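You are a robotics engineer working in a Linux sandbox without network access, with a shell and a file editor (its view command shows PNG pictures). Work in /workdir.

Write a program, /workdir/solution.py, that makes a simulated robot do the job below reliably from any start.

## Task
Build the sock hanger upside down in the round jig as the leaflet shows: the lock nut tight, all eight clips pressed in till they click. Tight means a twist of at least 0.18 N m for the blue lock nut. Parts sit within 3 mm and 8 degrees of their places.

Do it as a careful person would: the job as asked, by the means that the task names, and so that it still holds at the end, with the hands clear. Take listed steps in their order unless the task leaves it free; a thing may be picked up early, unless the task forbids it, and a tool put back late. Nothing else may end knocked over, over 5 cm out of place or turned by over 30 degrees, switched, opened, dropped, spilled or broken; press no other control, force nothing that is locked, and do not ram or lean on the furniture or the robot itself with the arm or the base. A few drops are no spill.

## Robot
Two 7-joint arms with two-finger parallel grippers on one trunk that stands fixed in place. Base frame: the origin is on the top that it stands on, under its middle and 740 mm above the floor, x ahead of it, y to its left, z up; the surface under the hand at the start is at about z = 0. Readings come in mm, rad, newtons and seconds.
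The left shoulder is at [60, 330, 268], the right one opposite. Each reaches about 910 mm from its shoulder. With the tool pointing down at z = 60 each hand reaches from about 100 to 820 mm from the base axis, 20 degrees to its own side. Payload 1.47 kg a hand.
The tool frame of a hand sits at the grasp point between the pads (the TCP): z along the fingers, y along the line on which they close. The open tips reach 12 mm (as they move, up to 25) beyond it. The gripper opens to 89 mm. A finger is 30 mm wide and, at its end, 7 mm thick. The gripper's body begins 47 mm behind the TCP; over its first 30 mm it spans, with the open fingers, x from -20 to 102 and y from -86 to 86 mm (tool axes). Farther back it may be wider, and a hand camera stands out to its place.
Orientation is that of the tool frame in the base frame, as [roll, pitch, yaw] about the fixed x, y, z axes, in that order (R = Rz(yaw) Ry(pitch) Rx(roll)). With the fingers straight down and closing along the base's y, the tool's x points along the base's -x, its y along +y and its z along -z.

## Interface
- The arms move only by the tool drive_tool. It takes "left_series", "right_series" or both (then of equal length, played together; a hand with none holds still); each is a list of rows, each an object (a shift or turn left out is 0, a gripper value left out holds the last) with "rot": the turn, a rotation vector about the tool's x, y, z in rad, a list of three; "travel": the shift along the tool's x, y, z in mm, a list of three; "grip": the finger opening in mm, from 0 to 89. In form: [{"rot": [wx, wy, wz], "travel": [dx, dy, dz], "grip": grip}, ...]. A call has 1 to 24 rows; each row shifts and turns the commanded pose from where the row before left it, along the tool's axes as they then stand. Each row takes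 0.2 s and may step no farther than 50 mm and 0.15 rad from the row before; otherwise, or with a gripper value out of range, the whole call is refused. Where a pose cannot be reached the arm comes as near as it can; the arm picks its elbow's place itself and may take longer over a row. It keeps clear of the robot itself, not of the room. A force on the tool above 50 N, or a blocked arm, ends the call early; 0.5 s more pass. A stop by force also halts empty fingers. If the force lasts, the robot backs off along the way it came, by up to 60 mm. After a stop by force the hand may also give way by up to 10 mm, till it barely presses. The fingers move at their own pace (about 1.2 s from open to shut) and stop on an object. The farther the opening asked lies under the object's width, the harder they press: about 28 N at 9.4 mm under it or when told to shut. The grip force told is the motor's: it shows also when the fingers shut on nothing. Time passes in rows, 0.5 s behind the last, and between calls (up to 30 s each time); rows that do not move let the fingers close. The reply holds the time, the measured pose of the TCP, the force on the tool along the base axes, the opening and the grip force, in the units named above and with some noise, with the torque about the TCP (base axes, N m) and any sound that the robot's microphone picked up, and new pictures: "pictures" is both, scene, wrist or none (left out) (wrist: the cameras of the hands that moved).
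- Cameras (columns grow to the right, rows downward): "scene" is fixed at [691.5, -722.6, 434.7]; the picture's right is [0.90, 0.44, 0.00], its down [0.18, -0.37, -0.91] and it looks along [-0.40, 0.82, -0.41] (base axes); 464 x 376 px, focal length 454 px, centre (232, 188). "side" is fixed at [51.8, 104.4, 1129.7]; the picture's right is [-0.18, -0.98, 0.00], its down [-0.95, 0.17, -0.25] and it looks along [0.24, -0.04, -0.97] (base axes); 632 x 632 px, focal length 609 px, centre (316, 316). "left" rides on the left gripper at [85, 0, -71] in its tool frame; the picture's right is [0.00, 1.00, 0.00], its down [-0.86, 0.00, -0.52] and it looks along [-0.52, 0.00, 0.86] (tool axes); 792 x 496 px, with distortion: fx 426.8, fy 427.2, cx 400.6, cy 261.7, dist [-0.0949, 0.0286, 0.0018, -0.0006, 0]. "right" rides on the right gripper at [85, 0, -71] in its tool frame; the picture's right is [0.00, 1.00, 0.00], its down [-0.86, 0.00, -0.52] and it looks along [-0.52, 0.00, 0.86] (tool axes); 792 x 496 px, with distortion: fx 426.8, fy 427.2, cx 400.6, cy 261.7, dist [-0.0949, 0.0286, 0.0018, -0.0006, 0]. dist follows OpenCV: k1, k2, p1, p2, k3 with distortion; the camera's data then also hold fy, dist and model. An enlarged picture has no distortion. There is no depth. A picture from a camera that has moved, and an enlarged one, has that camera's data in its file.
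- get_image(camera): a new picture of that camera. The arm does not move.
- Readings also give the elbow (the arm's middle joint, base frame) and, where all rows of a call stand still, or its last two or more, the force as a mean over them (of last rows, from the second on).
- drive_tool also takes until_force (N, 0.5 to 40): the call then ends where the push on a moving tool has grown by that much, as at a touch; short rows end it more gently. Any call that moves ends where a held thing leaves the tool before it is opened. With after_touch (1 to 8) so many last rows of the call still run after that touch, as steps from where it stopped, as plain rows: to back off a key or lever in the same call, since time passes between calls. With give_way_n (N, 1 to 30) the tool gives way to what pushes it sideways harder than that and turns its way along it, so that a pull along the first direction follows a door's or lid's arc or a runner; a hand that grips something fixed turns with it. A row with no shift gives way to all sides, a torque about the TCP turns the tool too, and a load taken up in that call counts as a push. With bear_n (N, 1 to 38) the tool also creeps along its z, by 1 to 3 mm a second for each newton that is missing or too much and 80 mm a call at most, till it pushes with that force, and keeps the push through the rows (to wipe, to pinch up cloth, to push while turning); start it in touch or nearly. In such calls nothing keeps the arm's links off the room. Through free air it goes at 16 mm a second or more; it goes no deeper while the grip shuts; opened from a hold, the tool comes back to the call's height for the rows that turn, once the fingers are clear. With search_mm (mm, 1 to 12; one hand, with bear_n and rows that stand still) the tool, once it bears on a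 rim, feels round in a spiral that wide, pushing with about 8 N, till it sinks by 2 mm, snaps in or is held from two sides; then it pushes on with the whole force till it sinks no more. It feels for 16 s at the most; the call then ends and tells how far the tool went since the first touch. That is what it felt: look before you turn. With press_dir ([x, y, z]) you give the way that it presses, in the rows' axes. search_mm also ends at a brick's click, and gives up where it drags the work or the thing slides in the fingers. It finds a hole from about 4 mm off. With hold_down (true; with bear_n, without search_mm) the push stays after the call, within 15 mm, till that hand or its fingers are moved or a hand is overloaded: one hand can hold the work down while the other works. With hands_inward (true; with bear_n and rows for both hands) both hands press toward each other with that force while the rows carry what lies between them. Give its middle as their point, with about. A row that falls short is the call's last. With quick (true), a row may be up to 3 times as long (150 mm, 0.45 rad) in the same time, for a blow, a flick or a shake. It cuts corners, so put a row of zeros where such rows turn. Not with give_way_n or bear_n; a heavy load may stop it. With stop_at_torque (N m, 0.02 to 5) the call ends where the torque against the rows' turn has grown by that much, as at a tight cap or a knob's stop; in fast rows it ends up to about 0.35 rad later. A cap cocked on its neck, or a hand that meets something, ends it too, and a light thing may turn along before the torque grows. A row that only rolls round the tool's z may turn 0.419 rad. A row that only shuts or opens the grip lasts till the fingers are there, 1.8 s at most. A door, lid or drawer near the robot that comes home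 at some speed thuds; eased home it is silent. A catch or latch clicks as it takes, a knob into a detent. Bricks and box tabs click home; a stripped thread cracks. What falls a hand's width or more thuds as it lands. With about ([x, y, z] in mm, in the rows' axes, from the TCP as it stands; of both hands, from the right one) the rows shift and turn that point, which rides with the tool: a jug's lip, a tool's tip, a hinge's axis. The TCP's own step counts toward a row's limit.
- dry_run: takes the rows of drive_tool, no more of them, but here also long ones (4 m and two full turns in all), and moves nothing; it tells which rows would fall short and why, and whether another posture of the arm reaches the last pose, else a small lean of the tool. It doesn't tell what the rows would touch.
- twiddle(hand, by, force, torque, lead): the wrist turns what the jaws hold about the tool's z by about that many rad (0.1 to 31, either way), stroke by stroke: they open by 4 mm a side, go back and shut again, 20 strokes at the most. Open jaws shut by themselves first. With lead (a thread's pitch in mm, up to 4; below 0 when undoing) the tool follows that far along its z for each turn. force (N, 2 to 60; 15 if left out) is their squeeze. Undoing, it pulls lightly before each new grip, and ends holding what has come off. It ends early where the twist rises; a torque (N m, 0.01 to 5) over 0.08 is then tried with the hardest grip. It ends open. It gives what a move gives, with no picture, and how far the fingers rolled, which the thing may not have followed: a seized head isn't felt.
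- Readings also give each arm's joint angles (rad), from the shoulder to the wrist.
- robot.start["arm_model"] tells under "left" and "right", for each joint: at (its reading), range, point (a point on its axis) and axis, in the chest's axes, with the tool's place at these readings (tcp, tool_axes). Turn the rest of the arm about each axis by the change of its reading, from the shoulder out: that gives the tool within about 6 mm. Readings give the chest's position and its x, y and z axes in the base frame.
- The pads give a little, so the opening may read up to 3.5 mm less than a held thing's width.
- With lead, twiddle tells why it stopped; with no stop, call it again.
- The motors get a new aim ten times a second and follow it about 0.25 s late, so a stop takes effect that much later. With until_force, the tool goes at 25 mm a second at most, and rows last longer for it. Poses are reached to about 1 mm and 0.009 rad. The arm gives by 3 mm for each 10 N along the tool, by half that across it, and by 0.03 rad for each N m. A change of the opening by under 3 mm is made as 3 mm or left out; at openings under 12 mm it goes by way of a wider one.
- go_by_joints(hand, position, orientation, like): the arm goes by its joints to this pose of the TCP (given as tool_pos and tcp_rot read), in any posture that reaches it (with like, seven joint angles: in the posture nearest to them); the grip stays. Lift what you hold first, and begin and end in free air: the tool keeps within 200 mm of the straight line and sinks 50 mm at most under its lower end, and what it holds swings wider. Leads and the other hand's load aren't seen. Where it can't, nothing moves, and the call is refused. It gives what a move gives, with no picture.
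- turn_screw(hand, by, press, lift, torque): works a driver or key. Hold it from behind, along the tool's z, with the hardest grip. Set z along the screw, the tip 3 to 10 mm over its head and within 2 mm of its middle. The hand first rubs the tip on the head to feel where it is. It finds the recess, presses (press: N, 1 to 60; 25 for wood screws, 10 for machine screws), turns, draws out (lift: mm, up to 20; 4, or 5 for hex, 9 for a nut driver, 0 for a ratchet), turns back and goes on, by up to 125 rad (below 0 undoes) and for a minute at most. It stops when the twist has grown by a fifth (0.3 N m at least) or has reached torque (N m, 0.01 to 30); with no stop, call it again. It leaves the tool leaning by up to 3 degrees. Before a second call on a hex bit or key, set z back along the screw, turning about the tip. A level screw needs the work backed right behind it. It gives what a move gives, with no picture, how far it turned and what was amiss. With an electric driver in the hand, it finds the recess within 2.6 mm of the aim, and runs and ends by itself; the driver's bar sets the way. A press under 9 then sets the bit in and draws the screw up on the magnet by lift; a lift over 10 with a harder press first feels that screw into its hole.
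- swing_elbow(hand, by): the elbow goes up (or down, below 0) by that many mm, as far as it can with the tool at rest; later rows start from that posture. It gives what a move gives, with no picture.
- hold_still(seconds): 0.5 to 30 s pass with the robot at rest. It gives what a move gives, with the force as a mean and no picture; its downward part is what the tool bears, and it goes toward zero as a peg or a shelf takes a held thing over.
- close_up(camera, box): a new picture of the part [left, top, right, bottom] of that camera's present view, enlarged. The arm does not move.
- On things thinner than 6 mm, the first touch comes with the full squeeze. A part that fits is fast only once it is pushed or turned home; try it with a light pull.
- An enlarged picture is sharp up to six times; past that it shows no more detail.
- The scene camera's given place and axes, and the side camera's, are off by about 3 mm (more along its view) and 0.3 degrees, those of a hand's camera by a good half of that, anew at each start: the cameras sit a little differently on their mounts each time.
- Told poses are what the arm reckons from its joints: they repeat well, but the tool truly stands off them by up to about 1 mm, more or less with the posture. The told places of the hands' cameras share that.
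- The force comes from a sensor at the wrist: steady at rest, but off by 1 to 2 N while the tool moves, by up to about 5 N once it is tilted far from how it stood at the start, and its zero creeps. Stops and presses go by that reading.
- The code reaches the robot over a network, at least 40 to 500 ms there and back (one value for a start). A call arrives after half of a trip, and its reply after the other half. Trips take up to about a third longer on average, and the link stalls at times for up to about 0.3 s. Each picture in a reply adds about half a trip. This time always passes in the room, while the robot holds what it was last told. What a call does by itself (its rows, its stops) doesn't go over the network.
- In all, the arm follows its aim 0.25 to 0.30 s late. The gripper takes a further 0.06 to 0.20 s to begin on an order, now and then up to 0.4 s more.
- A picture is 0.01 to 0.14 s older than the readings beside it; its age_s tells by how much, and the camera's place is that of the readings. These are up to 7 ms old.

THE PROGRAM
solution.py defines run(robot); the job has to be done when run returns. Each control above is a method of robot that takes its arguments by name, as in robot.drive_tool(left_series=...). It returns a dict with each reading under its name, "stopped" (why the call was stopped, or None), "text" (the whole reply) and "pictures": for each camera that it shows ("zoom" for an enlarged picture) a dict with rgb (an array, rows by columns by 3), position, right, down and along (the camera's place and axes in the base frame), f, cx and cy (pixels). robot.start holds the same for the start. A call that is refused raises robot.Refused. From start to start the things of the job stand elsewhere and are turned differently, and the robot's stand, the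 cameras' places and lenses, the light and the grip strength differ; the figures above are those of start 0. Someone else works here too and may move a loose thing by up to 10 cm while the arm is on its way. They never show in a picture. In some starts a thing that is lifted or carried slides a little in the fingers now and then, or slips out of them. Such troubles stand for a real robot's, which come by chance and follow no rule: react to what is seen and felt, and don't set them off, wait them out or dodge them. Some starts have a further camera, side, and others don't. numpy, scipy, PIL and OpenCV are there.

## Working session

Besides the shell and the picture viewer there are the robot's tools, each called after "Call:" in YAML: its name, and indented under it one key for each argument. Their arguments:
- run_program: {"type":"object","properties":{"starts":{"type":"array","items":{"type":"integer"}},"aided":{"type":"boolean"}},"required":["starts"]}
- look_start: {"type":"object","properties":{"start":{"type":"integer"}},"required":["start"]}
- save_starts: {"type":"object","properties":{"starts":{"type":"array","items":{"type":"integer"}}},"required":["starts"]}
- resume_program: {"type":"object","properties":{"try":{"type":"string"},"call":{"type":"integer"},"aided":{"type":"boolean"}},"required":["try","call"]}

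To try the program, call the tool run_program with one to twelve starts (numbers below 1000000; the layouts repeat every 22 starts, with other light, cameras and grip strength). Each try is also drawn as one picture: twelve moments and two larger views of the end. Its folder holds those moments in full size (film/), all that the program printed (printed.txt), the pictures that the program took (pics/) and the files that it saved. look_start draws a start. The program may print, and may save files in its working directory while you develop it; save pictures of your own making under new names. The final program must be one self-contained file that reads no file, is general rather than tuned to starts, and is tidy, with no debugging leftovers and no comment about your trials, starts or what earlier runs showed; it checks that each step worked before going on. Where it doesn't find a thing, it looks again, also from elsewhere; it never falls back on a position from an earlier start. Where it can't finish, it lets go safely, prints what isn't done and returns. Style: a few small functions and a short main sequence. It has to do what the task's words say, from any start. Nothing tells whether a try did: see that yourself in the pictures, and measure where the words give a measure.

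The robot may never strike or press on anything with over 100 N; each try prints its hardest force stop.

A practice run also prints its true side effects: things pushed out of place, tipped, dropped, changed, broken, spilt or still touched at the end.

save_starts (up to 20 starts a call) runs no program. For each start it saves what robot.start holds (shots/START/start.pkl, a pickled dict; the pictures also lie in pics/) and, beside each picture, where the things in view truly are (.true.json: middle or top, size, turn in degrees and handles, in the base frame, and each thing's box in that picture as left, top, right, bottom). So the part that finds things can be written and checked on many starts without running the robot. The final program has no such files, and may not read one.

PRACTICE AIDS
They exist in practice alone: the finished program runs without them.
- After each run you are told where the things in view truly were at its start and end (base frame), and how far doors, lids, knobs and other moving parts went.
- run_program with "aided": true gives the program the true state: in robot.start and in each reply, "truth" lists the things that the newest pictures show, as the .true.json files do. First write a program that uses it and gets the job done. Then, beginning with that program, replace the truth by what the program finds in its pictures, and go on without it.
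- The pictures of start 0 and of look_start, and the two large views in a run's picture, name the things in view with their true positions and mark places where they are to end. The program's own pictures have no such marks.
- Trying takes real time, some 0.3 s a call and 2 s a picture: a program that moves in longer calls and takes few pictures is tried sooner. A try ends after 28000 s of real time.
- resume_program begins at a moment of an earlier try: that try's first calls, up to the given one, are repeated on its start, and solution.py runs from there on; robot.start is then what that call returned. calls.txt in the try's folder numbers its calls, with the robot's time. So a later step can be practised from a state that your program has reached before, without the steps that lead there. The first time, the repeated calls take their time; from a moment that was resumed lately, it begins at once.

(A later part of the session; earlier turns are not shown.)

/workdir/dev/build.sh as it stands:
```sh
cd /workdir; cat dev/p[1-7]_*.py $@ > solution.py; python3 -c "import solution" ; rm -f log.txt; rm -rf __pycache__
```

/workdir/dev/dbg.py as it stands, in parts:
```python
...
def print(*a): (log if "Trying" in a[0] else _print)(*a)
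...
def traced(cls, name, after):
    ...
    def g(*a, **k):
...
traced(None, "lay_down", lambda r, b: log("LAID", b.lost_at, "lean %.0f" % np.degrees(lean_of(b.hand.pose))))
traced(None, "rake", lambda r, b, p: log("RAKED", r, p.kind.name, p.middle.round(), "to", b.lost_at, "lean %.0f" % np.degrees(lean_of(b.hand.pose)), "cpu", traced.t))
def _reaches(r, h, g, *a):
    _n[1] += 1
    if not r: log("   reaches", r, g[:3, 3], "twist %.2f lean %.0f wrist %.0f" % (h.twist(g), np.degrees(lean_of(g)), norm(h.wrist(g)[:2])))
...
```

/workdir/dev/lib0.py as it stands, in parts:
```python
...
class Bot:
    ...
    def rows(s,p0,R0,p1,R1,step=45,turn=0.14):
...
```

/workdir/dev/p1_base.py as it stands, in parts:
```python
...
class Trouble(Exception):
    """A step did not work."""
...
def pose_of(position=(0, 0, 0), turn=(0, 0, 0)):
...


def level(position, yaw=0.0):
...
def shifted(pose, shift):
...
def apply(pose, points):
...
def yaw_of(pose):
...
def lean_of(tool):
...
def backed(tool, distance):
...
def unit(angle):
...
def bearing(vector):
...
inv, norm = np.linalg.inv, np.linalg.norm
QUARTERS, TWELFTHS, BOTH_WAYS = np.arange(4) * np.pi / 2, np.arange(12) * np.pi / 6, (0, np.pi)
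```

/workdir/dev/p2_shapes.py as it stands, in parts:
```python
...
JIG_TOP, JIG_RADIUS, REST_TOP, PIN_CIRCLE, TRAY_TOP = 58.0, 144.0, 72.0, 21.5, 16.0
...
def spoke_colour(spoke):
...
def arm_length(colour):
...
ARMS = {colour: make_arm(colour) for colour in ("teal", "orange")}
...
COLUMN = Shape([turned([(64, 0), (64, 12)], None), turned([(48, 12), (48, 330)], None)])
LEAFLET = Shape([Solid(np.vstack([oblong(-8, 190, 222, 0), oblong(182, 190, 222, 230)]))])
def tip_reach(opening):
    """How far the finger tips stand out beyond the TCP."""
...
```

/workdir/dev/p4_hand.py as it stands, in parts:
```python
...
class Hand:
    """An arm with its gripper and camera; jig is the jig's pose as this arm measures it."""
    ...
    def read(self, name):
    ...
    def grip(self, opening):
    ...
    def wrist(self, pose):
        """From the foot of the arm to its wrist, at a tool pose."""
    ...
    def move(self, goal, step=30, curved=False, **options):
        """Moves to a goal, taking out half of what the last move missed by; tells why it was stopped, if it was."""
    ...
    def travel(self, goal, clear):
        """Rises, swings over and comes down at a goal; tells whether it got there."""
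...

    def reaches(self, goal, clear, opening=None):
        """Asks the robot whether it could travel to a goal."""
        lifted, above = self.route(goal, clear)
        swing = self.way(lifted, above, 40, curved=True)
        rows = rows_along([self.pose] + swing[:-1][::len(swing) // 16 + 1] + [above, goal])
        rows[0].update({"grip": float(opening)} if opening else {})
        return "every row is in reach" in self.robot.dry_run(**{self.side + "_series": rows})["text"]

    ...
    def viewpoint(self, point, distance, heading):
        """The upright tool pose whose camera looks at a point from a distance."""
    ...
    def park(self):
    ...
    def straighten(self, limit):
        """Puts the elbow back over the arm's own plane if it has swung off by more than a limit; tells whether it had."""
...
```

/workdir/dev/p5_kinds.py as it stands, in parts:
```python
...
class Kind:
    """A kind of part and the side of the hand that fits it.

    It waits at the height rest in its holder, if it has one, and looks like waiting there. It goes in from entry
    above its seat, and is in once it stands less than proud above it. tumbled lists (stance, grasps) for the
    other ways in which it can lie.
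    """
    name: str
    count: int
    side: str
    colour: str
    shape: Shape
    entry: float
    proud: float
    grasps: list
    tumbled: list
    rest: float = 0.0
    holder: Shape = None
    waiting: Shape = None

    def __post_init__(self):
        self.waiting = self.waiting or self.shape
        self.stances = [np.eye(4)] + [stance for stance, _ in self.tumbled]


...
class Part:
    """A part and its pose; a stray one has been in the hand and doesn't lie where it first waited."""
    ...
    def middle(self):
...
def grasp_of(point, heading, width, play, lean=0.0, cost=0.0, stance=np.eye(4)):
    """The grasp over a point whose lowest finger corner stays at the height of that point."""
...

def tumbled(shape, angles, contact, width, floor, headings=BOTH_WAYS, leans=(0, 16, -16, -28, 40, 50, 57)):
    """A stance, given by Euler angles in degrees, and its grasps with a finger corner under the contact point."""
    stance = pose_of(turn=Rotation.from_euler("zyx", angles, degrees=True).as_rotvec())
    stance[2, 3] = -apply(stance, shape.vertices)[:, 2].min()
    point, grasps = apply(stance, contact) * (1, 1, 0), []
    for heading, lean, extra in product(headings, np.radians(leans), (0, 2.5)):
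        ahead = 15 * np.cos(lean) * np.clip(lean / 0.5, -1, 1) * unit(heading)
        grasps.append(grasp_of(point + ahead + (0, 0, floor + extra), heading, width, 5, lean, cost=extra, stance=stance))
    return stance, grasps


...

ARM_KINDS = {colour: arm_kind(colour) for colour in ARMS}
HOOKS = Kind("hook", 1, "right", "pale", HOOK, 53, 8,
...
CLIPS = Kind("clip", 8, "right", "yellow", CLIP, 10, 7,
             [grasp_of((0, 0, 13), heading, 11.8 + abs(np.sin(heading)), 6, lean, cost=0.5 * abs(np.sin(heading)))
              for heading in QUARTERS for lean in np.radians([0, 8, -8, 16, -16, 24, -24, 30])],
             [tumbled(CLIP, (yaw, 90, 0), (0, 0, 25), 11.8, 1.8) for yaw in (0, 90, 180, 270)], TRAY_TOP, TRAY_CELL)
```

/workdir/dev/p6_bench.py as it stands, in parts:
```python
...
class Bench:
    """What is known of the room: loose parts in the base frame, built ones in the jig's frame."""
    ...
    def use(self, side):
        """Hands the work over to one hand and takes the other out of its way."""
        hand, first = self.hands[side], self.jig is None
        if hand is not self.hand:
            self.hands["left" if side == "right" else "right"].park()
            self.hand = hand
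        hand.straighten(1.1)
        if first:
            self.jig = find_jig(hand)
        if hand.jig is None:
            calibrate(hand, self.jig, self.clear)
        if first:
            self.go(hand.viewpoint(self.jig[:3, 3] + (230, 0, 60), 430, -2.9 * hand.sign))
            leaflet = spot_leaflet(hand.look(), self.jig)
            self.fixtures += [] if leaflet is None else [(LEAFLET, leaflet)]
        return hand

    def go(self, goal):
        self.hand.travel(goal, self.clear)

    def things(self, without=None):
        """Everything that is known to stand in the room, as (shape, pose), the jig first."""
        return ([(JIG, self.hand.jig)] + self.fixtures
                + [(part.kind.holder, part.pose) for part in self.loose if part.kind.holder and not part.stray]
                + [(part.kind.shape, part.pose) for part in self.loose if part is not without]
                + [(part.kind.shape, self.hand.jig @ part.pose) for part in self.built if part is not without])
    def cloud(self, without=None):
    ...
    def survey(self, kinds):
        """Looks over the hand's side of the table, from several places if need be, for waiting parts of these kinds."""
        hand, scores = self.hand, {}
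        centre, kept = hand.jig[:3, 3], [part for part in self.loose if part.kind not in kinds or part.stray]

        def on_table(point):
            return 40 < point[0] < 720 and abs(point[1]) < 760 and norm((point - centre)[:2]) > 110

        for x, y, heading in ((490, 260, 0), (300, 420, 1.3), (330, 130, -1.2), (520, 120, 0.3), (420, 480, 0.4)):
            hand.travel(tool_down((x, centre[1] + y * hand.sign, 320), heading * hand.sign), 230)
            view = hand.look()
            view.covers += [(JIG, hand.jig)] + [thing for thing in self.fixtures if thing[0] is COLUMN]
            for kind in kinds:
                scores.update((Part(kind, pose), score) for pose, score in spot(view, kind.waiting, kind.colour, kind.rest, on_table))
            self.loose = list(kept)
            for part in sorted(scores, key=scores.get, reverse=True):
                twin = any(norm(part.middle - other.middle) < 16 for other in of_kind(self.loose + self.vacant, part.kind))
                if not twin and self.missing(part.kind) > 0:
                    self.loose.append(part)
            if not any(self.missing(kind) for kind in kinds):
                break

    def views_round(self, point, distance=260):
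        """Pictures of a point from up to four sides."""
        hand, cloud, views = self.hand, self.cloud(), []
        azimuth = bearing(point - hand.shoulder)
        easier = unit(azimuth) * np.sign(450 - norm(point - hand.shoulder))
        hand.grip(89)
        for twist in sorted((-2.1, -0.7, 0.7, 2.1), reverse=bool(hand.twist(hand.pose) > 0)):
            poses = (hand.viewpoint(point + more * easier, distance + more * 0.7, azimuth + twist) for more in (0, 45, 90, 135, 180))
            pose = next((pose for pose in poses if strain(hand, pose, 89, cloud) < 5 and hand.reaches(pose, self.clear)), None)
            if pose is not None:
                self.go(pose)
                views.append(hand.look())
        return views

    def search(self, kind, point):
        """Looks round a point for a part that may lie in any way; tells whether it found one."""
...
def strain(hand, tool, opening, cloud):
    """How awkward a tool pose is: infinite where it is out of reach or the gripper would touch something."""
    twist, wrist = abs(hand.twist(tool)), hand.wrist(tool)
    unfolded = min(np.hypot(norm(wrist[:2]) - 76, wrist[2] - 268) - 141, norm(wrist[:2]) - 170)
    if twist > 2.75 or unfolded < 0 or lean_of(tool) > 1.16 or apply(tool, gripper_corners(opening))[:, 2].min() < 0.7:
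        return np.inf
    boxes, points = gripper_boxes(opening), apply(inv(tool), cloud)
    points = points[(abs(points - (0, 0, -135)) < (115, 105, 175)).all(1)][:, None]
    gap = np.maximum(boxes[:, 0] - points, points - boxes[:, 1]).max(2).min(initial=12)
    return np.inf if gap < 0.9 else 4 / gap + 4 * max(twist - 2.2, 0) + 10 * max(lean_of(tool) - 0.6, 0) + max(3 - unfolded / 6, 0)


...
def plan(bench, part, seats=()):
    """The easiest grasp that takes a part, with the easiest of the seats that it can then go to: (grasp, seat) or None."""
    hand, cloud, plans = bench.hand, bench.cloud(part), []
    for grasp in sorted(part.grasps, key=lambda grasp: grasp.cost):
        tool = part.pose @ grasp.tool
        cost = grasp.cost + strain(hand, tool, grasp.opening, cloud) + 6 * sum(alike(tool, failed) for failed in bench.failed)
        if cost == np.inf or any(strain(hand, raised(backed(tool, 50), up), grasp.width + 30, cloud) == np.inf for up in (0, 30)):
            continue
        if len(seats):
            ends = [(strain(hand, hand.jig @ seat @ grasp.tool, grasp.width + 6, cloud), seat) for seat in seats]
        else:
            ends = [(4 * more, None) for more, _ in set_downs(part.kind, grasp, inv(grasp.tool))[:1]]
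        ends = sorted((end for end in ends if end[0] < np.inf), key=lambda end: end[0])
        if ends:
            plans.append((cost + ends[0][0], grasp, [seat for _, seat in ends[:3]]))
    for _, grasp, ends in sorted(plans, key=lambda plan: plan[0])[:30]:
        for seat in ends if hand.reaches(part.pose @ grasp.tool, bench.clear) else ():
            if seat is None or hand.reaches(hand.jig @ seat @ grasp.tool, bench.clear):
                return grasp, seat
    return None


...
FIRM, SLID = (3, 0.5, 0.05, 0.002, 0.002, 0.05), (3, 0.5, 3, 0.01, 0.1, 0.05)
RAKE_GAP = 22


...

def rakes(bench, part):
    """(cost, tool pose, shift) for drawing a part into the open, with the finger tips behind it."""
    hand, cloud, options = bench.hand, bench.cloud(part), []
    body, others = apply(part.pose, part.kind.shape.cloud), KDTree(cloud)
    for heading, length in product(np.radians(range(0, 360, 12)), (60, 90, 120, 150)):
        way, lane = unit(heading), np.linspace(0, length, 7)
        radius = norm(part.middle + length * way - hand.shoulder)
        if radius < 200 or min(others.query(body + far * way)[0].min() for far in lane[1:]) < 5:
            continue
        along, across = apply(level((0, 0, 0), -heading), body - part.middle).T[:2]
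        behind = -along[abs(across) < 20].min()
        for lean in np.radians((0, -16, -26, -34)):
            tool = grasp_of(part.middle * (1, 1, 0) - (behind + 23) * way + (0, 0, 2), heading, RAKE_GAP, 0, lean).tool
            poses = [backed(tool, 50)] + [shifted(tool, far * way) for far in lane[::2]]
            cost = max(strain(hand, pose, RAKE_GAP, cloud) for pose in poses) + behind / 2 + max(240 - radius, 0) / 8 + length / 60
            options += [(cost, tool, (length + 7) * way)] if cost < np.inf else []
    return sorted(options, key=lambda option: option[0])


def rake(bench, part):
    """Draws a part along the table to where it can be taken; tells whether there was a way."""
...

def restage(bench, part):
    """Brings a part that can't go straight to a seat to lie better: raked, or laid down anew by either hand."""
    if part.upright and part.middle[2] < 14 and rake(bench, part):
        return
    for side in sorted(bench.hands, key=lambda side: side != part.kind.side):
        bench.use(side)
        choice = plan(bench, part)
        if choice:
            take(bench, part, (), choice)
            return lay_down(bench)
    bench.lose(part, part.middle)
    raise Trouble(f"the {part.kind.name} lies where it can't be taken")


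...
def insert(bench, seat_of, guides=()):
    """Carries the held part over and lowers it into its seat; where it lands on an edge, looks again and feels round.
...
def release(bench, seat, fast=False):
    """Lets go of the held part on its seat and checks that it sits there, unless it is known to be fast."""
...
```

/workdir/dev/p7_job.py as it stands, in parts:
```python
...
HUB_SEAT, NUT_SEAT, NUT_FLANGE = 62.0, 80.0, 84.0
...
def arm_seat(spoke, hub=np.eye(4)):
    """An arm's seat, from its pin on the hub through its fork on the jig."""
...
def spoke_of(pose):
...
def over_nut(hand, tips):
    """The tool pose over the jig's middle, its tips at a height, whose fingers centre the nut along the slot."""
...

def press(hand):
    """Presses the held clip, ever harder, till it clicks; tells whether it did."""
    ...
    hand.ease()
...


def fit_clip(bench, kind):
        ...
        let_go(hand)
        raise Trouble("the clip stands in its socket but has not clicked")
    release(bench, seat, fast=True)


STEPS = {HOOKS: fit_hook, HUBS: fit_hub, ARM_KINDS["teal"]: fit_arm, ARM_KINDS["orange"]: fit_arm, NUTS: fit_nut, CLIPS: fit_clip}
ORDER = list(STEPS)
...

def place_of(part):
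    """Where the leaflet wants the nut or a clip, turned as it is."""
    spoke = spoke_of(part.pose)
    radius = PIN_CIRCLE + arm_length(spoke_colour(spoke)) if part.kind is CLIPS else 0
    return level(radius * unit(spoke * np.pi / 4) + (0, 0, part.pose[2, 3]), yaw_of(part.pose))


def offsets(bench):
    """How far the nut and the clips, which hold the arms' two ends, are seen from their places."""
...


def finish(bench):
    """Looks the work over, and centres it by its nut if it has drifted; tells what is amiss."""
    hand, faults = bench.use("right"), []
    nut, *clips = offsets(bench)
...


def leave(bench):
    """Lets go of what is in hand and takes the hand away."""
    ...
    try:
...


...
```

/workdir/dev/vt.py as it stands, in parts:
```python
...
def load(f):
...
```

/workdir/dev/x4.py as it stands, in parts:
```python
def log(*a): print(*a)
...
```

Call:
run_program:
  starts: [4]

```text
start 4: the program ran to its end; ended at 65 s after 233 calls; force stops 0; side effects: none; picture: runs/024_start4/film.png
truly, at the start (base frame, mm): white hanger hook middle [460.0, -225.0, 50.0], turned -85.0 degrees; grey pinned hub middle [492.0, -349.0, 9.0], turned -104.0 degrees; long teal arm middle [137.0, 177.0, 8.0], turned -120.0 degrees; short orange arm middle [161.0, 335.0, 8.0], turned -110.0 degrees; long teal arm middle [268.0, 112.0, 8.0], turned -99.0 degrees; short orange arm middle [282.0, 368.0, 8.0], turned -113.0 degrees; long teal arm middle [335.0, 143.0, 8.0], turned -105.0 degrees; short orange arm middle [341.0, 308.0, 8.0], turned -88.0 degrees; long teal arm middle [415.0, 204.0, 8.0], turned -65.0 degrees; short orange arm middle [497.0, 255.0, 8.0], turned -104.0 degrees; yellow swivel clip middle [244.0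, -245.0, 31.0], turned -108.0 degrees; yellow swivel clip middle [229.0, -289.0, 31.0], turned -108.0 degrees; yellow swivel clip middle [215.0, -332.0, 31.0], turned -108.0 degrees; yellow swivel clip middle [201.0, -376.0, 31.0], turned -108.0 degrees; yellow swivel clip middle [291.0, -261.0, 31.0], turned -108.0 degrees; yellow swivel clip middle [277.0, -304.0, 31.0], turned -108.0 degrees
truly, at the end (base frame, mm): white hanger hook middle [460.0, -225.0, 50.0], turned -85.0 degrees; grey pinned hub middle [492.0, -349.0, 9.0], turned -104.0 degrees; long teal arm middle [137.0, 177.0, 8.0], turned -120.0 degrees; short orange arm middle [161.0, 335.0, 8.0], turned -110.0 degrees; long teal arm middle [268.0, 112.0, 8.0], turned -99.0 degrees; short orange arm middle [282.0, 368.0, 8.0], turned -113.0 degrees; long teal arm middle [335.0, 143.0, 8.0], turned -105.0 degrees; short orange arm middle [341.0, 308.0, 8.0], turned -88.0 degrees; long teal arm middle [415.0, 204.0, 8.0], turned -65.0 degrees; short orange arm middle [497.0, 255.0, 8.0], turned -104.0 degrees; yellow swivel clip middle [244.0, -245.0, 31.0], turned -108.0 degrees; yellow swivel clip middle [229.0, -289.0, 31.0], turned -108.0 degrees; yellow swivel clip middle [215.0, -332.0, 31.0], turned -108.0 degrees; yellow swivel clip middle [201.0, -376.0, 31.0], turned -108.0 degrees; yellow swivel clip middle [291.0, -261.0, 31.0], turned -108.0 degrees; yellow swivel clip middle [277.0, -304.0, 31.0], turned -108.0 degrees
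True [-0.389 -0.639 -0.024  2.454 -0.012  1.325 -0.407]
open
-0.6 -20 58- 64- 70- 76- 82- 88+ 94+
-0.6 -28 58- 64- 70- 76- 82+ 88+ 94+
-0.6 -34 58- 64- 70- 76- 82+ 88+ 94+
-0.6 -40 58- 64- 70- 76+ 82+ 88+ 94+
0.3 -20 58- 64- 70- 76- 82- 88- 94+
0.3 -28 58- 64- 70- 76- 82+ 88+ 94+
0.3 -34 58- 64- 70- 76- 82+ 88+ 94+
0.3 -40 58- 64- 70- 76+ 82+ 88+ 94+
cross 100- 100- 105- 105- 110- 110- 115- 115- 120- 120- 125- 125- 130- 130- 135- 135- 140- 140- 145- 145-
row22
-0.6 -20 58- 64- 70- 76- 82- 88+ 94+
-0.6 -28 58- 64- 70- 76- 82+ 88+ 94+
-0.6 -34 58- 64- 70- 76- 82+ 88+ 94+
-0.6 -40 58- 64- 70- 76+ 82+ 88+ 94+
0.3 -20 58- 64- 70- 76- 82- 88- 94+
0.3 -28 58- 64- 70- 76- 82+ 88+ 94+
0.3 -34 58- 64- 70- 76- 82+ 88+ 94+
0.3 -40 58- 64- 70- 76+ 82+ 88+ 94+
cross 100- 100- 105- 105- 110- 110- 115- 115- 120- 120- 125- 125- 130- 130- 135- 135- 140- 140- 145- 145-
real22
-0.6 -20 58- 64- 70- 76- 82- 88- 94-
-0.6 -28 58- 64- 70- 76- 82- 88- 94-
-0.6 -34 58- 64- 70- 76- 82- 88- 94-
-0.6 -40 58- 64- 70- 76- 82- 88- 94+
0.3 -20 58- 64- 70- 76- 82- 88- 94-
0.3 -28 58- 64- 70- 76- 82- 88- 94-
0.3 -34 58- 64- 70- 76- 82- 88- 94-
0.3 -40 58- 64- 70- 76- 82- 88- 94-
cross 100- 100- 105- 105- 110- 110- 115- 115- 120- 120- 125- 125- 130- 130- 135- 135- 140- 140- 145- 145-
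```

```bash
cd /workdir; for r in 020_start9 020_start16 020_start11 020_start19; do echo $r; python3 - $r <<'E'
import sys,re,numpy as np
L=open(f'/workdir/runs/{sys.argv[1]}/log.txt').read().split('\n')
i0=max(i for i,l in enumerate(L) if l.startswith('BUILT lock'))
print(L[i0][:70])
tr=[]
for l in L[i0:]:
    m=re.search(r'drive \d+ (\{.*\}) \[(.*?)\] F \[(.*?)\]',l)
    if m and ('bear' in m.group(1) or "'until_force': 4" in m.group(1)):
        p=np.array(m.group(2).split(),float)
        if p[2]>100: tr.append(p)
    if l.startswith('BUILT clip'):
        v=np.array(re.search(r'\[(.*?) \|',l).group(1).split(),float); k=round(np.arctan2(v[1],v[0])/(np.pi/4))%8
        R=127.5 if k%2==0 else 91.5; n=R*np.array([np.cos(k*np.pi/4),np.sin(k*np.pi/4)])
        print(' spoke',k,'off(jig)',(v[:2]-n).round(1),'tool xy from touch:',' '.join('(%.1f,%.1f)'%tuple((q-tr[0])[:2]) for q in tr[1:])); tr=[]
E
grep calib runs/$r/log.txt | head -1 | cut -c1-70; done
```

```text
020_start9
BUILT lock nut [-0.11 -0.34 80.00 | 0.00 -0.01 91.52]
 spoke 2 off(jig) [-0.4  0.8] tool xy from touch: (0.2,1.4) (-0.1,0.9) (-0.4,-0.2) (-0.4,0.0)
 spoke 7 off(jig) [-0.1  0.5] tool xy from touch: (0.2,0.8) (0.5,0.9) (0.1,0.1) (0.3,0.0)
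 spoke 1 off(jig) [-0.8  0.4] tool xy from touch: (0.5,1.2) (0.4,1.1) (0.4,1.2) (0.4,0.6) (-0.1,-1.5) (0.1,-1.3)
 spoke 3 off(jig) [-1.6  0.7] tool xy from touch: (0.5,0.6) (0.6,0.6) (0.7,0.9) (0.4,0.4) (-0.3,-1.2) (-0.3,-1.2)
 spoke 5 off(jig) [-1.6 -0.5] tool xy from touch: (0.4,0.2) (0.3,0.1) (0.3,-0.4) (-0.4,-1.5) (-0.2,-1.4)
 spoke 6 off(jig) [-0.2 -1.3] tool xy from touch: (-0.1,0.4) (-0.1,0.7) (-0.6,0.1) (-1.2,-1.2) (-1.1,-1.0)
 spoke 0 off(jig) [-1.   0.7] tool xy from touch: (0.1,0.9) (0.3,1.2) (0.2,0.9) (-0.9,-0.4) (-0.9,-0.4)
 spoke 4 off(jig) [-3.1  0.5] tool xy from touch: (0.2,0.4) (0.2,0.5) (-0.1,0.5) (-0.6,0.3) (-1.8,-1.1) (-1.8,-0.9)
calib right [366.30 149.51 0.21 | 0.00 0.00 89.85] [-0.07  0.28  2.77]
020_start16
BUILT lock nut [-0.65 -0.20 80.00 | 0.01 0.00 -147.42]
 spoke 2 off(jig) [-0.   1.1] tool xy from touch: (0.0,1.1) (-0.3,1.0) (-1.1,-0.3) (-0.9,0.6)
 spoke 7 off(jig) [-1.6  1.5] tool xy from touch: (0.5,0.6) (0.5,0.6) (0.3,0.5) (0.4,0.2) (-1.4,-1.8) (-1.2,-1.7)
 spoke 1 off(jig) [-1.3 -0.9] tool xy from touch: (0.2,0.2) (0.2,0.5) (-0.2,-0.8) (-0.1,-0.9)
 spoke 3 off(jig) [-2.4  2.3] tool xy from touch: (0.6,0.8) (0.7,0.9) (0.6,0.9) (0.2,0.7) (-1.6,-1.2) (-1.5,-1.0)
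 spoke 5 off(jig) [-0.9 -1.9] tool xy from touch: (0.3,0.4) (0.2,0.3) (0.3,-0.4) (-0.5,-1.4) (-0.3,-1.4)
 spoke 4 off(jig) [-2.7  0.5] tool xy from touch: (0.4,0.9) (0.4,0.7) (0.3,0.6) (0.0,0.8) (-1.3,-0.8) (-1.4,-1.1)
 spoke 0 off(jig) [-2.9  0.7] tool xy from touch: (0.4,0.6) (0.2,0.9) (0.1,0.8) (-0.2,0.6) (-1.4,-2.0) (-1.3,-1.8)
 spoke 6 off(jig) [0.5 0.5] tool xy from touch: (0.9,0.7) (0.8,0.7) (0.4,0.1) (-0.7,-0.7) (-0.7,-0.6)
calib right [365.42 49.55 -0.04 | 0.00 0.00 90.03] [ 0.76  0.49 -5.02]
020_start11
BUILT lock nut [-0.09 -0.38 80.00 | 0.00 0.00 -87.90]
 spoke 4 off(jig) [-1.5  1.1] tool xy from touch: (0.5,0.2) (0.3,0.3) (-0.1,0.0) (-1.6,-1.0) (-1.6,-1.0)
 spoke 0 off(jig) [-0.3  0.3] tool xy from touch: (0.3,0.7) (0.2,0.7) (-0.7,-0.9) (-0.7,-1.3)
 spoke 2 off(jig) [-0.5  0.9] tool xy from touch: (0.4,0.9) (0.5,1.1) (0.3,1.1) (0.3,0.8) (-0.8,-0.7) (-0.7,-0.5)
 spoke 6 off(jig) [-0.6 -0.4] tool xy from touch: (0.0,0.2) (-0.2,0.0) (-0.7,-0.5) (-0.9,-1.7) (-0.8,-1.6)
 spoke 7 off(jig) [-0.4  0. ] tool xy from touch: (0.2,0.5) (-0.3,-0.7) (-0.3,-0.7)
 spoke 3 off(jig) [-2.5  1. ] tool xy from touch: (0.0,0.5) (-0.1,0.4) (-0.7,0.4) (-2.3,-2.2) (-1.9,-2.0)
 spoke 5 off(jig) [-1.  -0.6] tool xy from touch: (0.6,0.6) (0.6,0.7) (0.6,0.5) (0.4,0.3) (-0.8,-1.4) (-0.6,-1.2)
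 spoke 1 off(jig) [-0.6  0.2] tool xy from touch: (0.2,0.4) (0.1,0.6) (-0.2,-0.5) (-0.3,-0.6)
calib right [364.47 50.71 0.00 | 0.00 0.00 90.07] [ 1.55  0.   -1.67] 
020_start19
BUILT lock nut [-0.71 -0.05 80.00 | 0.00 -0.00 -87.18]
 spoke 0 off(jig) [0.1 0.6] tool xy from touch: (0.2,0.8) (0.2,0.8) (0.1,-0.2) (0.1,0.3)
 spoke 1 off(jig) [-1.  -0.1] tool xy from touch: (-0.6,0.9) (-0.9,0.8) (-1.0,-0.9) (-0.9,-0.8)
 spoke 7 off(jig) [-1.   1.1] tool xy from touch: (0.0,0.5) (0.2,0.7) (-0.4,-0.5) (-0.4,-0.5)
 spoke 3 off(jig) [-2.4  1.8] tool xy from touch: (1.1,0.7) (0.8,0.7) (0.8,0.6) (0.5,0.4) (-1.4,-1.3) (-1.3,-1.1)
 spoke 5 off(jig) [-1.3 -1. ] tool xy from touch: (0.6,0.6) (1.0,0.7) (1.0,0.5) (0.9,0.4) (-0.3,-0.9) (-0.3,-1.1)
 spoke 2 off(jig) [0.4 0.4] tool xy from touch: (0.0,1.1) (-0.1,1.2) (-0.5,0.7) (-1.3,-0.9) (-1.2,-0.4)
 spoke 4 off(jig) [-2.6  0.7] tool xy from touch: (1.1,0.6) (0.4,0.2) (-1.2,-0.4) (-1.1,-0.3)
 spoke 6 off(jig) [-0.  0.] tool xy from touch: (0.5,0.7) (0.4,0.6) (0.6,0.9) (-1.1,-0.5) (-1.0,-0.3)
calib right [364.44 50.03 0.17 | 0.00 0.00 90.15] [0.82 0.52 2.28] [ 2
```

```bash
cd /workdir; python3 - <<'E'
def edit(f,*pairs):
    s=open('dev/'+f).read()
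    for a,b in pairs:
        if isinstance(a,tuple): a=s[s.index(a[0]):s.index(a[1])]
        assert s.count(a)==1,(f,a,s.count(a)); s=s.replace(a,b)
    open('dev/'+f,'w').write(s)
edit('p4_hand.py',
 ('def reaches(self, goal, clear, opening=None):\n        """Asks the robot whether it could travel to a goal."""','def reaches(self, goal, clear):\n        """Asks the robot whether it could travel to a goal with its fingers as they are."""'),
 ('        rows[0].update({"grip": float(opening)} if opening else {})\n',''))
edit('p5_kinds.py',
 ('''    other ways in which it can lie.
''','''    other ways in which it can lie; makeshift grasps only serve to fetch it out of a corner.
'''),
 ('''    waiting: Shape = None

''','''    waiting: Shape = None
    makeshift: tuple = ()

'''),
 (('def tumbled(','ARM_KINDS ='),'''def corner_grasp(point, heading, width, lean, cost, stance=np.eye(4)):
    """The grasp whose lowest finger corners lie on both sides of a point."""
    ahead = 15 * np.cos(lean) * np.clip(lean / 0.5, -1, 1) * unit(heading)
    return grasp_of(point + ahead, heading, width, 5.5, lean, cost, stance)


def tumbled(shape, angles, contact, width, floor, headings=BOTH_WAYS, leans=(0, 16, -16, -28, 40, 50, 57)):
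    """A stance, given by Euler angles in degrees, and its grasps with a finger corner under the contact point."""
    stance = pose_of(turn=Rotation.from_euler("zyx", angles, degrees=True).as_rotvec())
    stance[2, 3] = -apply(stance, shape.vertices)[:, 2].min()
    point = apply(stance, contact) * (1, 1, 0)
    return stance, [corner_grasp(point + (0, 0, floor + extra), heading, width, lean, extra, stance)
                    for heading, lean, extra in product(headings, np.radians(leans), (0, 2.5))]


def arm_kind(colour):
    shape, end, places = ARMS[colour], arm_length(colour), (53, 42, 62) if colour == "teal" else (27, 21, 35)
    by_bar = [grasp_of((x, 0, 1.3), heading, 8, 5, lean, cost=0.3 * (x != places[0]) + 0.5 * (heading == 0))
              for x, heading, lean in product(places, BOTH_WAYS, np.radians([0, 8, -8, 16, -16, 24, -24, -31, 32]))]
    by_ends = [corner_grasp(np.array((x, 0, 1.3)), heading + askew, width, lean, 2 + 5 * abs(askew))
               for (x, width), heading, askew, lean in product(((0, 14.6), (end, 17.6)), BOTH_WAYS, np.radians((0, 18, -18, 32, -32)),
                                                               np.radians((0, -16, -24, -32, -36, 16, 32, 44)))]
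    ways = [tumbled(shape, (0, 0, roll), (end, 0, 7.5), width, floor, leans=(0, 16, -16, -28, 30, 45))
            for roll, width, floor in ((90, 15, 11), (-90, 15, 11), (180, 17.6, 9))]
    return Kind(colour + " arm", 4, "left", colour, shape, 7, 2.5, by_bar, ways, makeshift=by_ends)


'''))
edit('p6_bench.py',
 ('''            self.go(hand.viewpoint(self.jig[:3, 3] + (230, 0, 60), 430, -2.9 * hand.sign))
''','''            hand.travel(hand.viewpoint(self.jig[:3, 3] + (230, 0, 60), 430, -2.9 * hand.sign), self.clear)
'''),
 ('''    def go(self, goal):
        self.hand.travel(goal, self.clear)
''','''    def go(self, goal):
        """Takes the hand to a goal; where the arm falls short, once more from its straight posture."""
        if not self.hand.travel(goal, self.clear):
            self.hand.straighten(0)
            if not self.hand.travel(goal, self.clear):
                self.failed.append(goal)
                raise Trouble(f"the {self.hand.side} hand fell short")
'''),
 ('if thing[0] is COLUMN]','if thing[0] in (COLUMN, LEAFLET)]'),
 ('''                self.go(pose)
                views.append''','''                hand.travel(pose, self.clear)
                views.append'''),
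 ('''    for grasp in sorted(part.grasps, key=lambda grasp: grasp.cost):
''','''    for grasp in part.grasps + list(part.kind.makeshift if part.upright and not len(seats) else ()):
'''),
 ('''        for seat in ends if hand.reaches(part.pose''','''        if abs(hand.width - grasp.opening) > 3:
            hand.grip(grasp.opening)
        for seat in ends if hand.reaches(part.pose'''),
 ('RAKE_GAP = 22\n',''),
 (('def rakes(','def restage('),''),
 ('''    """Brings a part that can't go straight to a seat to lie better: raked, or laid down anew by either hand."""
    if part.upright and part.middle[2] < 14 and rake(bench, part):
        return
''','''    """Lays a part that can't go straight to a seat down anew, by either hand."""
'''))
edit('p7_job.py',
 ('''        raise Trouble("the clip stands in its socket but has not clicked")
    release(bench, seat, fast=True)
''','''        raise Trouble("the clip stands in its socket but has not clicked")
    seat = place_of(Part(kind, seat))
    hand.move(shifted(hand.pose, (hand.jig @ seat - hand.pose @ hand.load.held)[:3, 3] * (1, 1, 0)), step=1)
    release(bench, seat, fast=True)
'''),
 (('def place_of(','def offsets('),''),
 ('def press(hand):','''def place_of(part):
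    """Where the leaflet wants the nut or a clip, turned as it is."""
    spoke = spoke_of(part.pose)
    radius = PIN_CIRCLE + arm_length(spoke_colour(spoke)) if part.kind is CLIPS else 0
    return level(radius * unit(spoke * np.pi / 4) + (0, 0, part.pose[2, 3]), yaw_of(part.pose))


def press(hand):'''),
 (('    hand, faults = bench.use("right"), []','def leave('),'''    hand = bench.use("right")
    nut, *clips = offsets(bench)
    for _ in range(2):
        if 1.3 < nut < np.inf:
            hand.grip(48)
            bench.go(over_nut(hand, NUT_FLANGE + 25))
            hand.move(over_nut(hand, NUT_FLANGE + 2), step=4, until_force=5)
            hand.grip(0)
            hand.grip(48)
            hand.move(backed(hand.pose, 45), step=10)
            nut, *clips = offsets(bench)
    return ["the lock nut is out of place"] * int(nut > 3) + ["a clip or its arm is out of place" for clip in clips if clip > 3]


'''))
edit('dbg.py',(('traced(None, "rake"','def _reaches'),''))
E
cat > dev/x4.py <<'E'

def log(*a): pass
def run(robot):
    import pickle
    b = Bench(robot); b.jig = level((365, -50, 0), np.pi / 2)
    for h in b.hands.values(): h.jig = b.jig
    h = b.use("left"); h.park(); h.straighten(0); cloud = b.cloud(); rec = []; rng = np.random.default_rng(0)
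    kind = ARM_KINDS["orange"]
    for width in (14.6, 17.6, 8):
        G = [g for g in kind.grasps + kind.makeshift if g.width == width]; h.grip(G[0].opening); n = 0
        while n < 130:
            r, az, ang = rng.uniform(85, 135), rng.uniform(-1.3, 0.8), rng.uniform(0.8, 2.3) * rng.choice([-1, 1])
            pose = level(h.shoulder + r * unit(az), az + ang) @ pose_of((-35, 0, 0)); g = G[rng.integers(len(G))]; tool = pose @ g.tool
            s = strain(h, tool, g.opening, cloud)
            if s < np.inf:
                n += 1; rec.append((tool, g.opening, s, h.reaches(tool, 113), h.shoulder))
    pickle.dump(rec, open("rec.pkl", "wb"))
E
sh dev/build.sh dev/x4.py; python3 -c "
import json; print([round(x) for x in __import__('pickle').load(open('/workdir/shots/4/start.pkl','rb'))['arm_model']['left']['point'][0]])"
```

```text
[60, 330, 0]
```

Call:
run_program:
  starts: [4]

```text
start 4: the program ran to its end; ended at 106 s after 397 calls; force stops 0; side effects: none; picture: runs/025_start4/film.png
truly, at the start (base frame, mm): white hanger hook middle [460.0, -225.0, 50.0], turned -85.0 degrees; grey pinned hub middle [492.0, -349.0, 9.0], turned -104.0 degrees; long teal arm middle [137.0, 177.0, 8.0], turned -120.0 degrees; short orange arm middle [161.0, 335.0, 8.0], turned -110.0 degrees; long teal arm middle [268.0, 112.0, 8.0], turned -99.0 degrees; short orange arm middle [282.0, 368.0, 8.0], turned -113.0 degrees; long teal arm middle [335.0, 143.0, 8.0], turned -105.0 degrees; short orange arm middle [341.0, 308.0, 8.0], turned -88.0 degrees; long teal arm middle [415.0, 204.0, 8.0], turned -65.0 degrees; short orange arm middle [497.0, 255.0, 8.0], turned -104.0 degrees; yellow swivel clip middle [244.0, -245.0, 31.0],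 turned -108.0 degrees; yellow swivel clip middle [229.0, -289.0, 31.0], turned -108.0 degrees; yellow swivel clip middle [215.0, -332.0, 31.0], turned -108.0 degrees; yellow swivel clip middle [201.0, -376.0, 31.0], turned -108.0 degrees; yellow swivel clip middle [291.0, -261.0, 31.0], turned -108.0 degrees; yellow swivel clip middle [277.0, -304.0, 31.0], turned -108.0 degrees
truly, at the end (base frame, mm): white hanger hook middle [460.0, -225.0, 50.0], turned -85.0 degrees; grey pinned hub middle [492.0, -349.0, 9.0], turned -104.0 degrees; long teal arm middle [137.0, 177.0, 8.0], turned -120.0 degrees; short orange arm middle [161.0, 335.0, 8.0], turned -110.0 degrees; long teal arm middle [268.0, 112.0, 8.0], turned -99.0 degrees; short orange arm middle [282.0, 368.0, 8.0], turned -113.0 degrees; long teal arm middle [335.0, 143.0, 8.0], turned -105.0 degrees; short orange arm middle [341.0, 308.0, 8.0], turned -88.0 degrees; long teal arm middle [415.0, 204.0, 8.0], turned -65.0 degrees; short orange arm middle [497.0, 255.0, 8.0], turned -104.0 degrees; yellow swivel clip middle [244.0, -245.0, 31.0], turned -108.0 degrees; yellow swivel clip middle [229.0, -289.0, 31.0], turned -108.0 degrees; yellow swivel clip middle [215.0, -332.0, 31.0], turned -108.0 degrees; yellow swivel clip middle [201.0, -376.0, 31.0], turned -108.0 degrees; yellow swivel clip middle [291.0, -261.0, 31.0], turned -108.0 degrees; yellow swivel clip middle [277.0, -304.0, 31.0], turned -108.0 degrees
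```

```bash
cd /workdir; sh dev/build.sh; python3 - <<'E'
import pickle,numpy as np, solution as S
rec=pickle.load(open('runs/025_start4/rec.pkl','rb')); R=[]
for tool,op,s,ok,sh in rec:
    tip=S.tip_reach(op)
    f=S.apply(tool,[(0,y*(op/2+3.5),tip) for y in (1,-1)])-sh
    w=S.apply(tool,(0,0,-247))-sh
    R.append((np.linalg.norm(f[:,:2],axis=1).min(),np.linalg.norm(w[:2]),np.hypot(np.linalg.norm(w[:2])-76,w[2]-268),np.degrees(S.lean_of(tool)),s,ok))
R=np.array(R)
for a in range(70,130,4):
    m=(R[:,0]>=a)&(R[:,0]<a+4); print(a,m.sum(),R[m,5].mean().round(2) if m.any() else '')
print(np.round(R[(R[:,0]>100)&(R[:,5]==0)][:25],0))
E
```

```text
70 3 0.0
74 8 0.0
78 13 0.0
82 5 0.2
86 13 0.08
90 31 0.32
94 23 0.74
98 36 0.86
102 30 0.9
106 27 0.96
110 33 0.97
114 42 0.98
118 41 0.95
122 31 0.97
126 30 1.0
[[111. 212. 149.  44.   5.   0.]
 [101. 217. 154.  44.   4.   0.]
 [108. 216. 145.  36.   3.   0.]
 [118. 214. 150.  44.   5.   0.]
 [105. 215. 144.  36.   3.   0.]
 [119. 214. 143.  36.   3.   0.]
 [103. 210. 147.  44.   5.   0.]
 [123. 223. 159.  44.   3.   0.]
 [103. 234. 169.  44.   4.   0.]
 [115. 221. 158.  44.   3.   0.]
 [102. 220. 156.  44.   4.   0.]
 [135. 211. 148.  44.   5.   0.]]
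```

```bash
cd /workdir; cat > dev/edit.py <<'E'
def edit(f,*pairs):
    s=open('/workdir/dev/'+f).read()
    for a,b in pairs:
        if isinstance(a,tuple): a=s[s.index(a[0]):s.index(a[1],s.index(a[0]))]
        assert s.count(a)==1,(f,a,s.count(a)); s=s.replace(a,b)
    open('/workdir/dev/'+f,'w').write(s)
E
python3 - <<'E'
exec(open('/workdir/dev/edit.py').read())
edit('p6_bench.py',
 ('''    unfolded = min(np.hypot(norm(wrist[:2]) - 76, wrist[2] - 268) - 141, norm(wrist[:2]) - 170)
''','''    tips = apply(tool, [(0, side * (opening / 2 + 3.5), tip_reach(opening)) for side in (1, -1)]) - hand.shoulder
    unfolded = min(np.hypot(norm(wrist[:2]) - 76, wrist[2] - 268) - 141, norm(wrist[:2]) - 170, norm(tips[:, :2], axis=1).min() - 92)
'''))
E
sh dev/build.sh; cat > dev/t_plan.py <<'E'
import pickle,json,numpy as np,sys,time
sys.path.insert(0,'/workdir'); import solution as S
class R:
    Refused=KeyError; start=pickle.load(open('/workdir/shots/4/start.pkl','rb'))
S.Hand.reaches=lambda *a:True; S.Hand.grip=lambda *a:None
b=S.Bench(R); b.hand=h=b.hands['left']; h.jig=b.jig=S.level((365,-50,0),np.pi/2)
if len(sys.argv)>1:
  for colour in ('orange','teal'):
    k=S.ARM_KINDS[colour]; print(colour)
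    for r in (80,90,100,110,120,135,150,180):
        out=[]
        for ang in (30,45,60,75,90,105,120,135,150):
            p=S.Part(k,S.level(h.shoulder+(r,0,0),np.radians(ang))@S.pose_of((-k.shape.middle[0],0,0))); b.loose=[p]
            d=S.plan(b,p,[S.arm_seat(s) for s in range(8) if S.spoke_colour(s)==colour]); m=d or S.plan(b,p)
            out.append(('D' if d else 'm' if m else '-')+('%02.0f'%np.degrees(S.lean_of(m[0].tool)) if m else '--'))
        print(r,*out,flush=True)
for s in range(20):
    T={}
    for f in ('side','scene','left'):
        for t in json.load(open(f'/workdir/shots/{s}/pics/000_{f}.true.json'))['things']:
            if 'arm' in t['name']: T[tuple(t['centre'])]=t
    sh=np.array(pickle.load(open(f'/workdir/shots/{s}/start.pkl','rb'))['arm_model']['left']['point'][0]); out=[]
    for c,t in T.items():
        v=np.array(c[:2])-sh[:2]
        if np.hypot(*v)<190: out.append('%s r%.0f a%.0f'%(t['name'].split()[1],np.hypot(*v),(t['yaw']-np.degrees(S.bearing(v)))%180))
    print(s,len(T),out,end='; ')
E
time python3 dev/t_plan.py 1
```

```text
orange
80 m32 m32 --- --- --- --- --- m32 m32
90 m32 m32 m32 --- --- --- m36 D31 D31
100 m24 m32 m32 m32 --- m32 D31 D31 D31
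110 D31 D31 m32 m32 m36 D32 D31 D31 D31
120 D31 D31 D31 m32 m32 D31 D31 D31 D24
135 D31 D31 D31 D32 m36 D31 D31 D24 D24
150 D24 D31 D31 D32 D31 D31 D24 D24 D16
180 D16 D24 D24 D31 D31 D24 D16 D16 D16
teal
80 m32 m32 m32 --- --- m36 m32 m32 m24
90 D31 m32 m32 m32 --- m32 m32 m24 D31
100 D31 D31 D31 m32 m36 m32 D31 D31 D31
110 D31 D31 D31 m32 m36 m32 D31 D31 D31
120 D31 D31 D31 D32 m36 D31 D31 D31 D24
135 D24 D31 D31 D31 m32 D31 D31 D24 D24
150 D24 D24 D31 D31 D32 D31 D24 D24 D24
180 D16 D16 D24 D24 D31 D24 D16 D16 D16
0 8 ['teal r178 a136', 'orange r117 a34']; 1 8 ['teal r115 a141']; 2 8 ['teal r146 a57', 'orange r161 a35']; 3 8 ['orange r165 a113']; 4 8 ['teal r171 a123', 'orange r101 a67']; 5 8 ['teal r184 a116', 'orange r132 a79']; 6 8 ['teal r181 a156', 'orange r134 a46', 'orange r162 a53']; 7 8 ['orange r181 a85']; 8 8 ['teal r132 a145', 'orange r166 a73']; 9 8 ['teal r117 a81', 'orange r177 a162']; 10 8 ['teal r184 a171', 'orange r181 a55']; 11 8 ['teal r146 a94', 'orange r167 a88']; 12 8 ['teal r162 a97', 'orange r142 a7']; 13 8 ['teal r152 a136', 'orange r127 a42', 'orange r189 a11']; 14 8 ['teal r110 a74', 'orange r144 a20']; 15 8 ['orange r160 a145']; 16 8 ['teal r119 a87', 'orange r115 a31']; 17 8 ['orange r150 a37']; 18 8 ['teal r134 a69', 'orange r160 a36']; 19 8 ['teal r126 a107', 'orange r190 a49']; 
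real	0m25.935s
user	0m26.053s
sys	0m0.132s
```

```bash
cd /workdir; sh dev/build.sh dev/dbg.py
```

```text
(no output)
```

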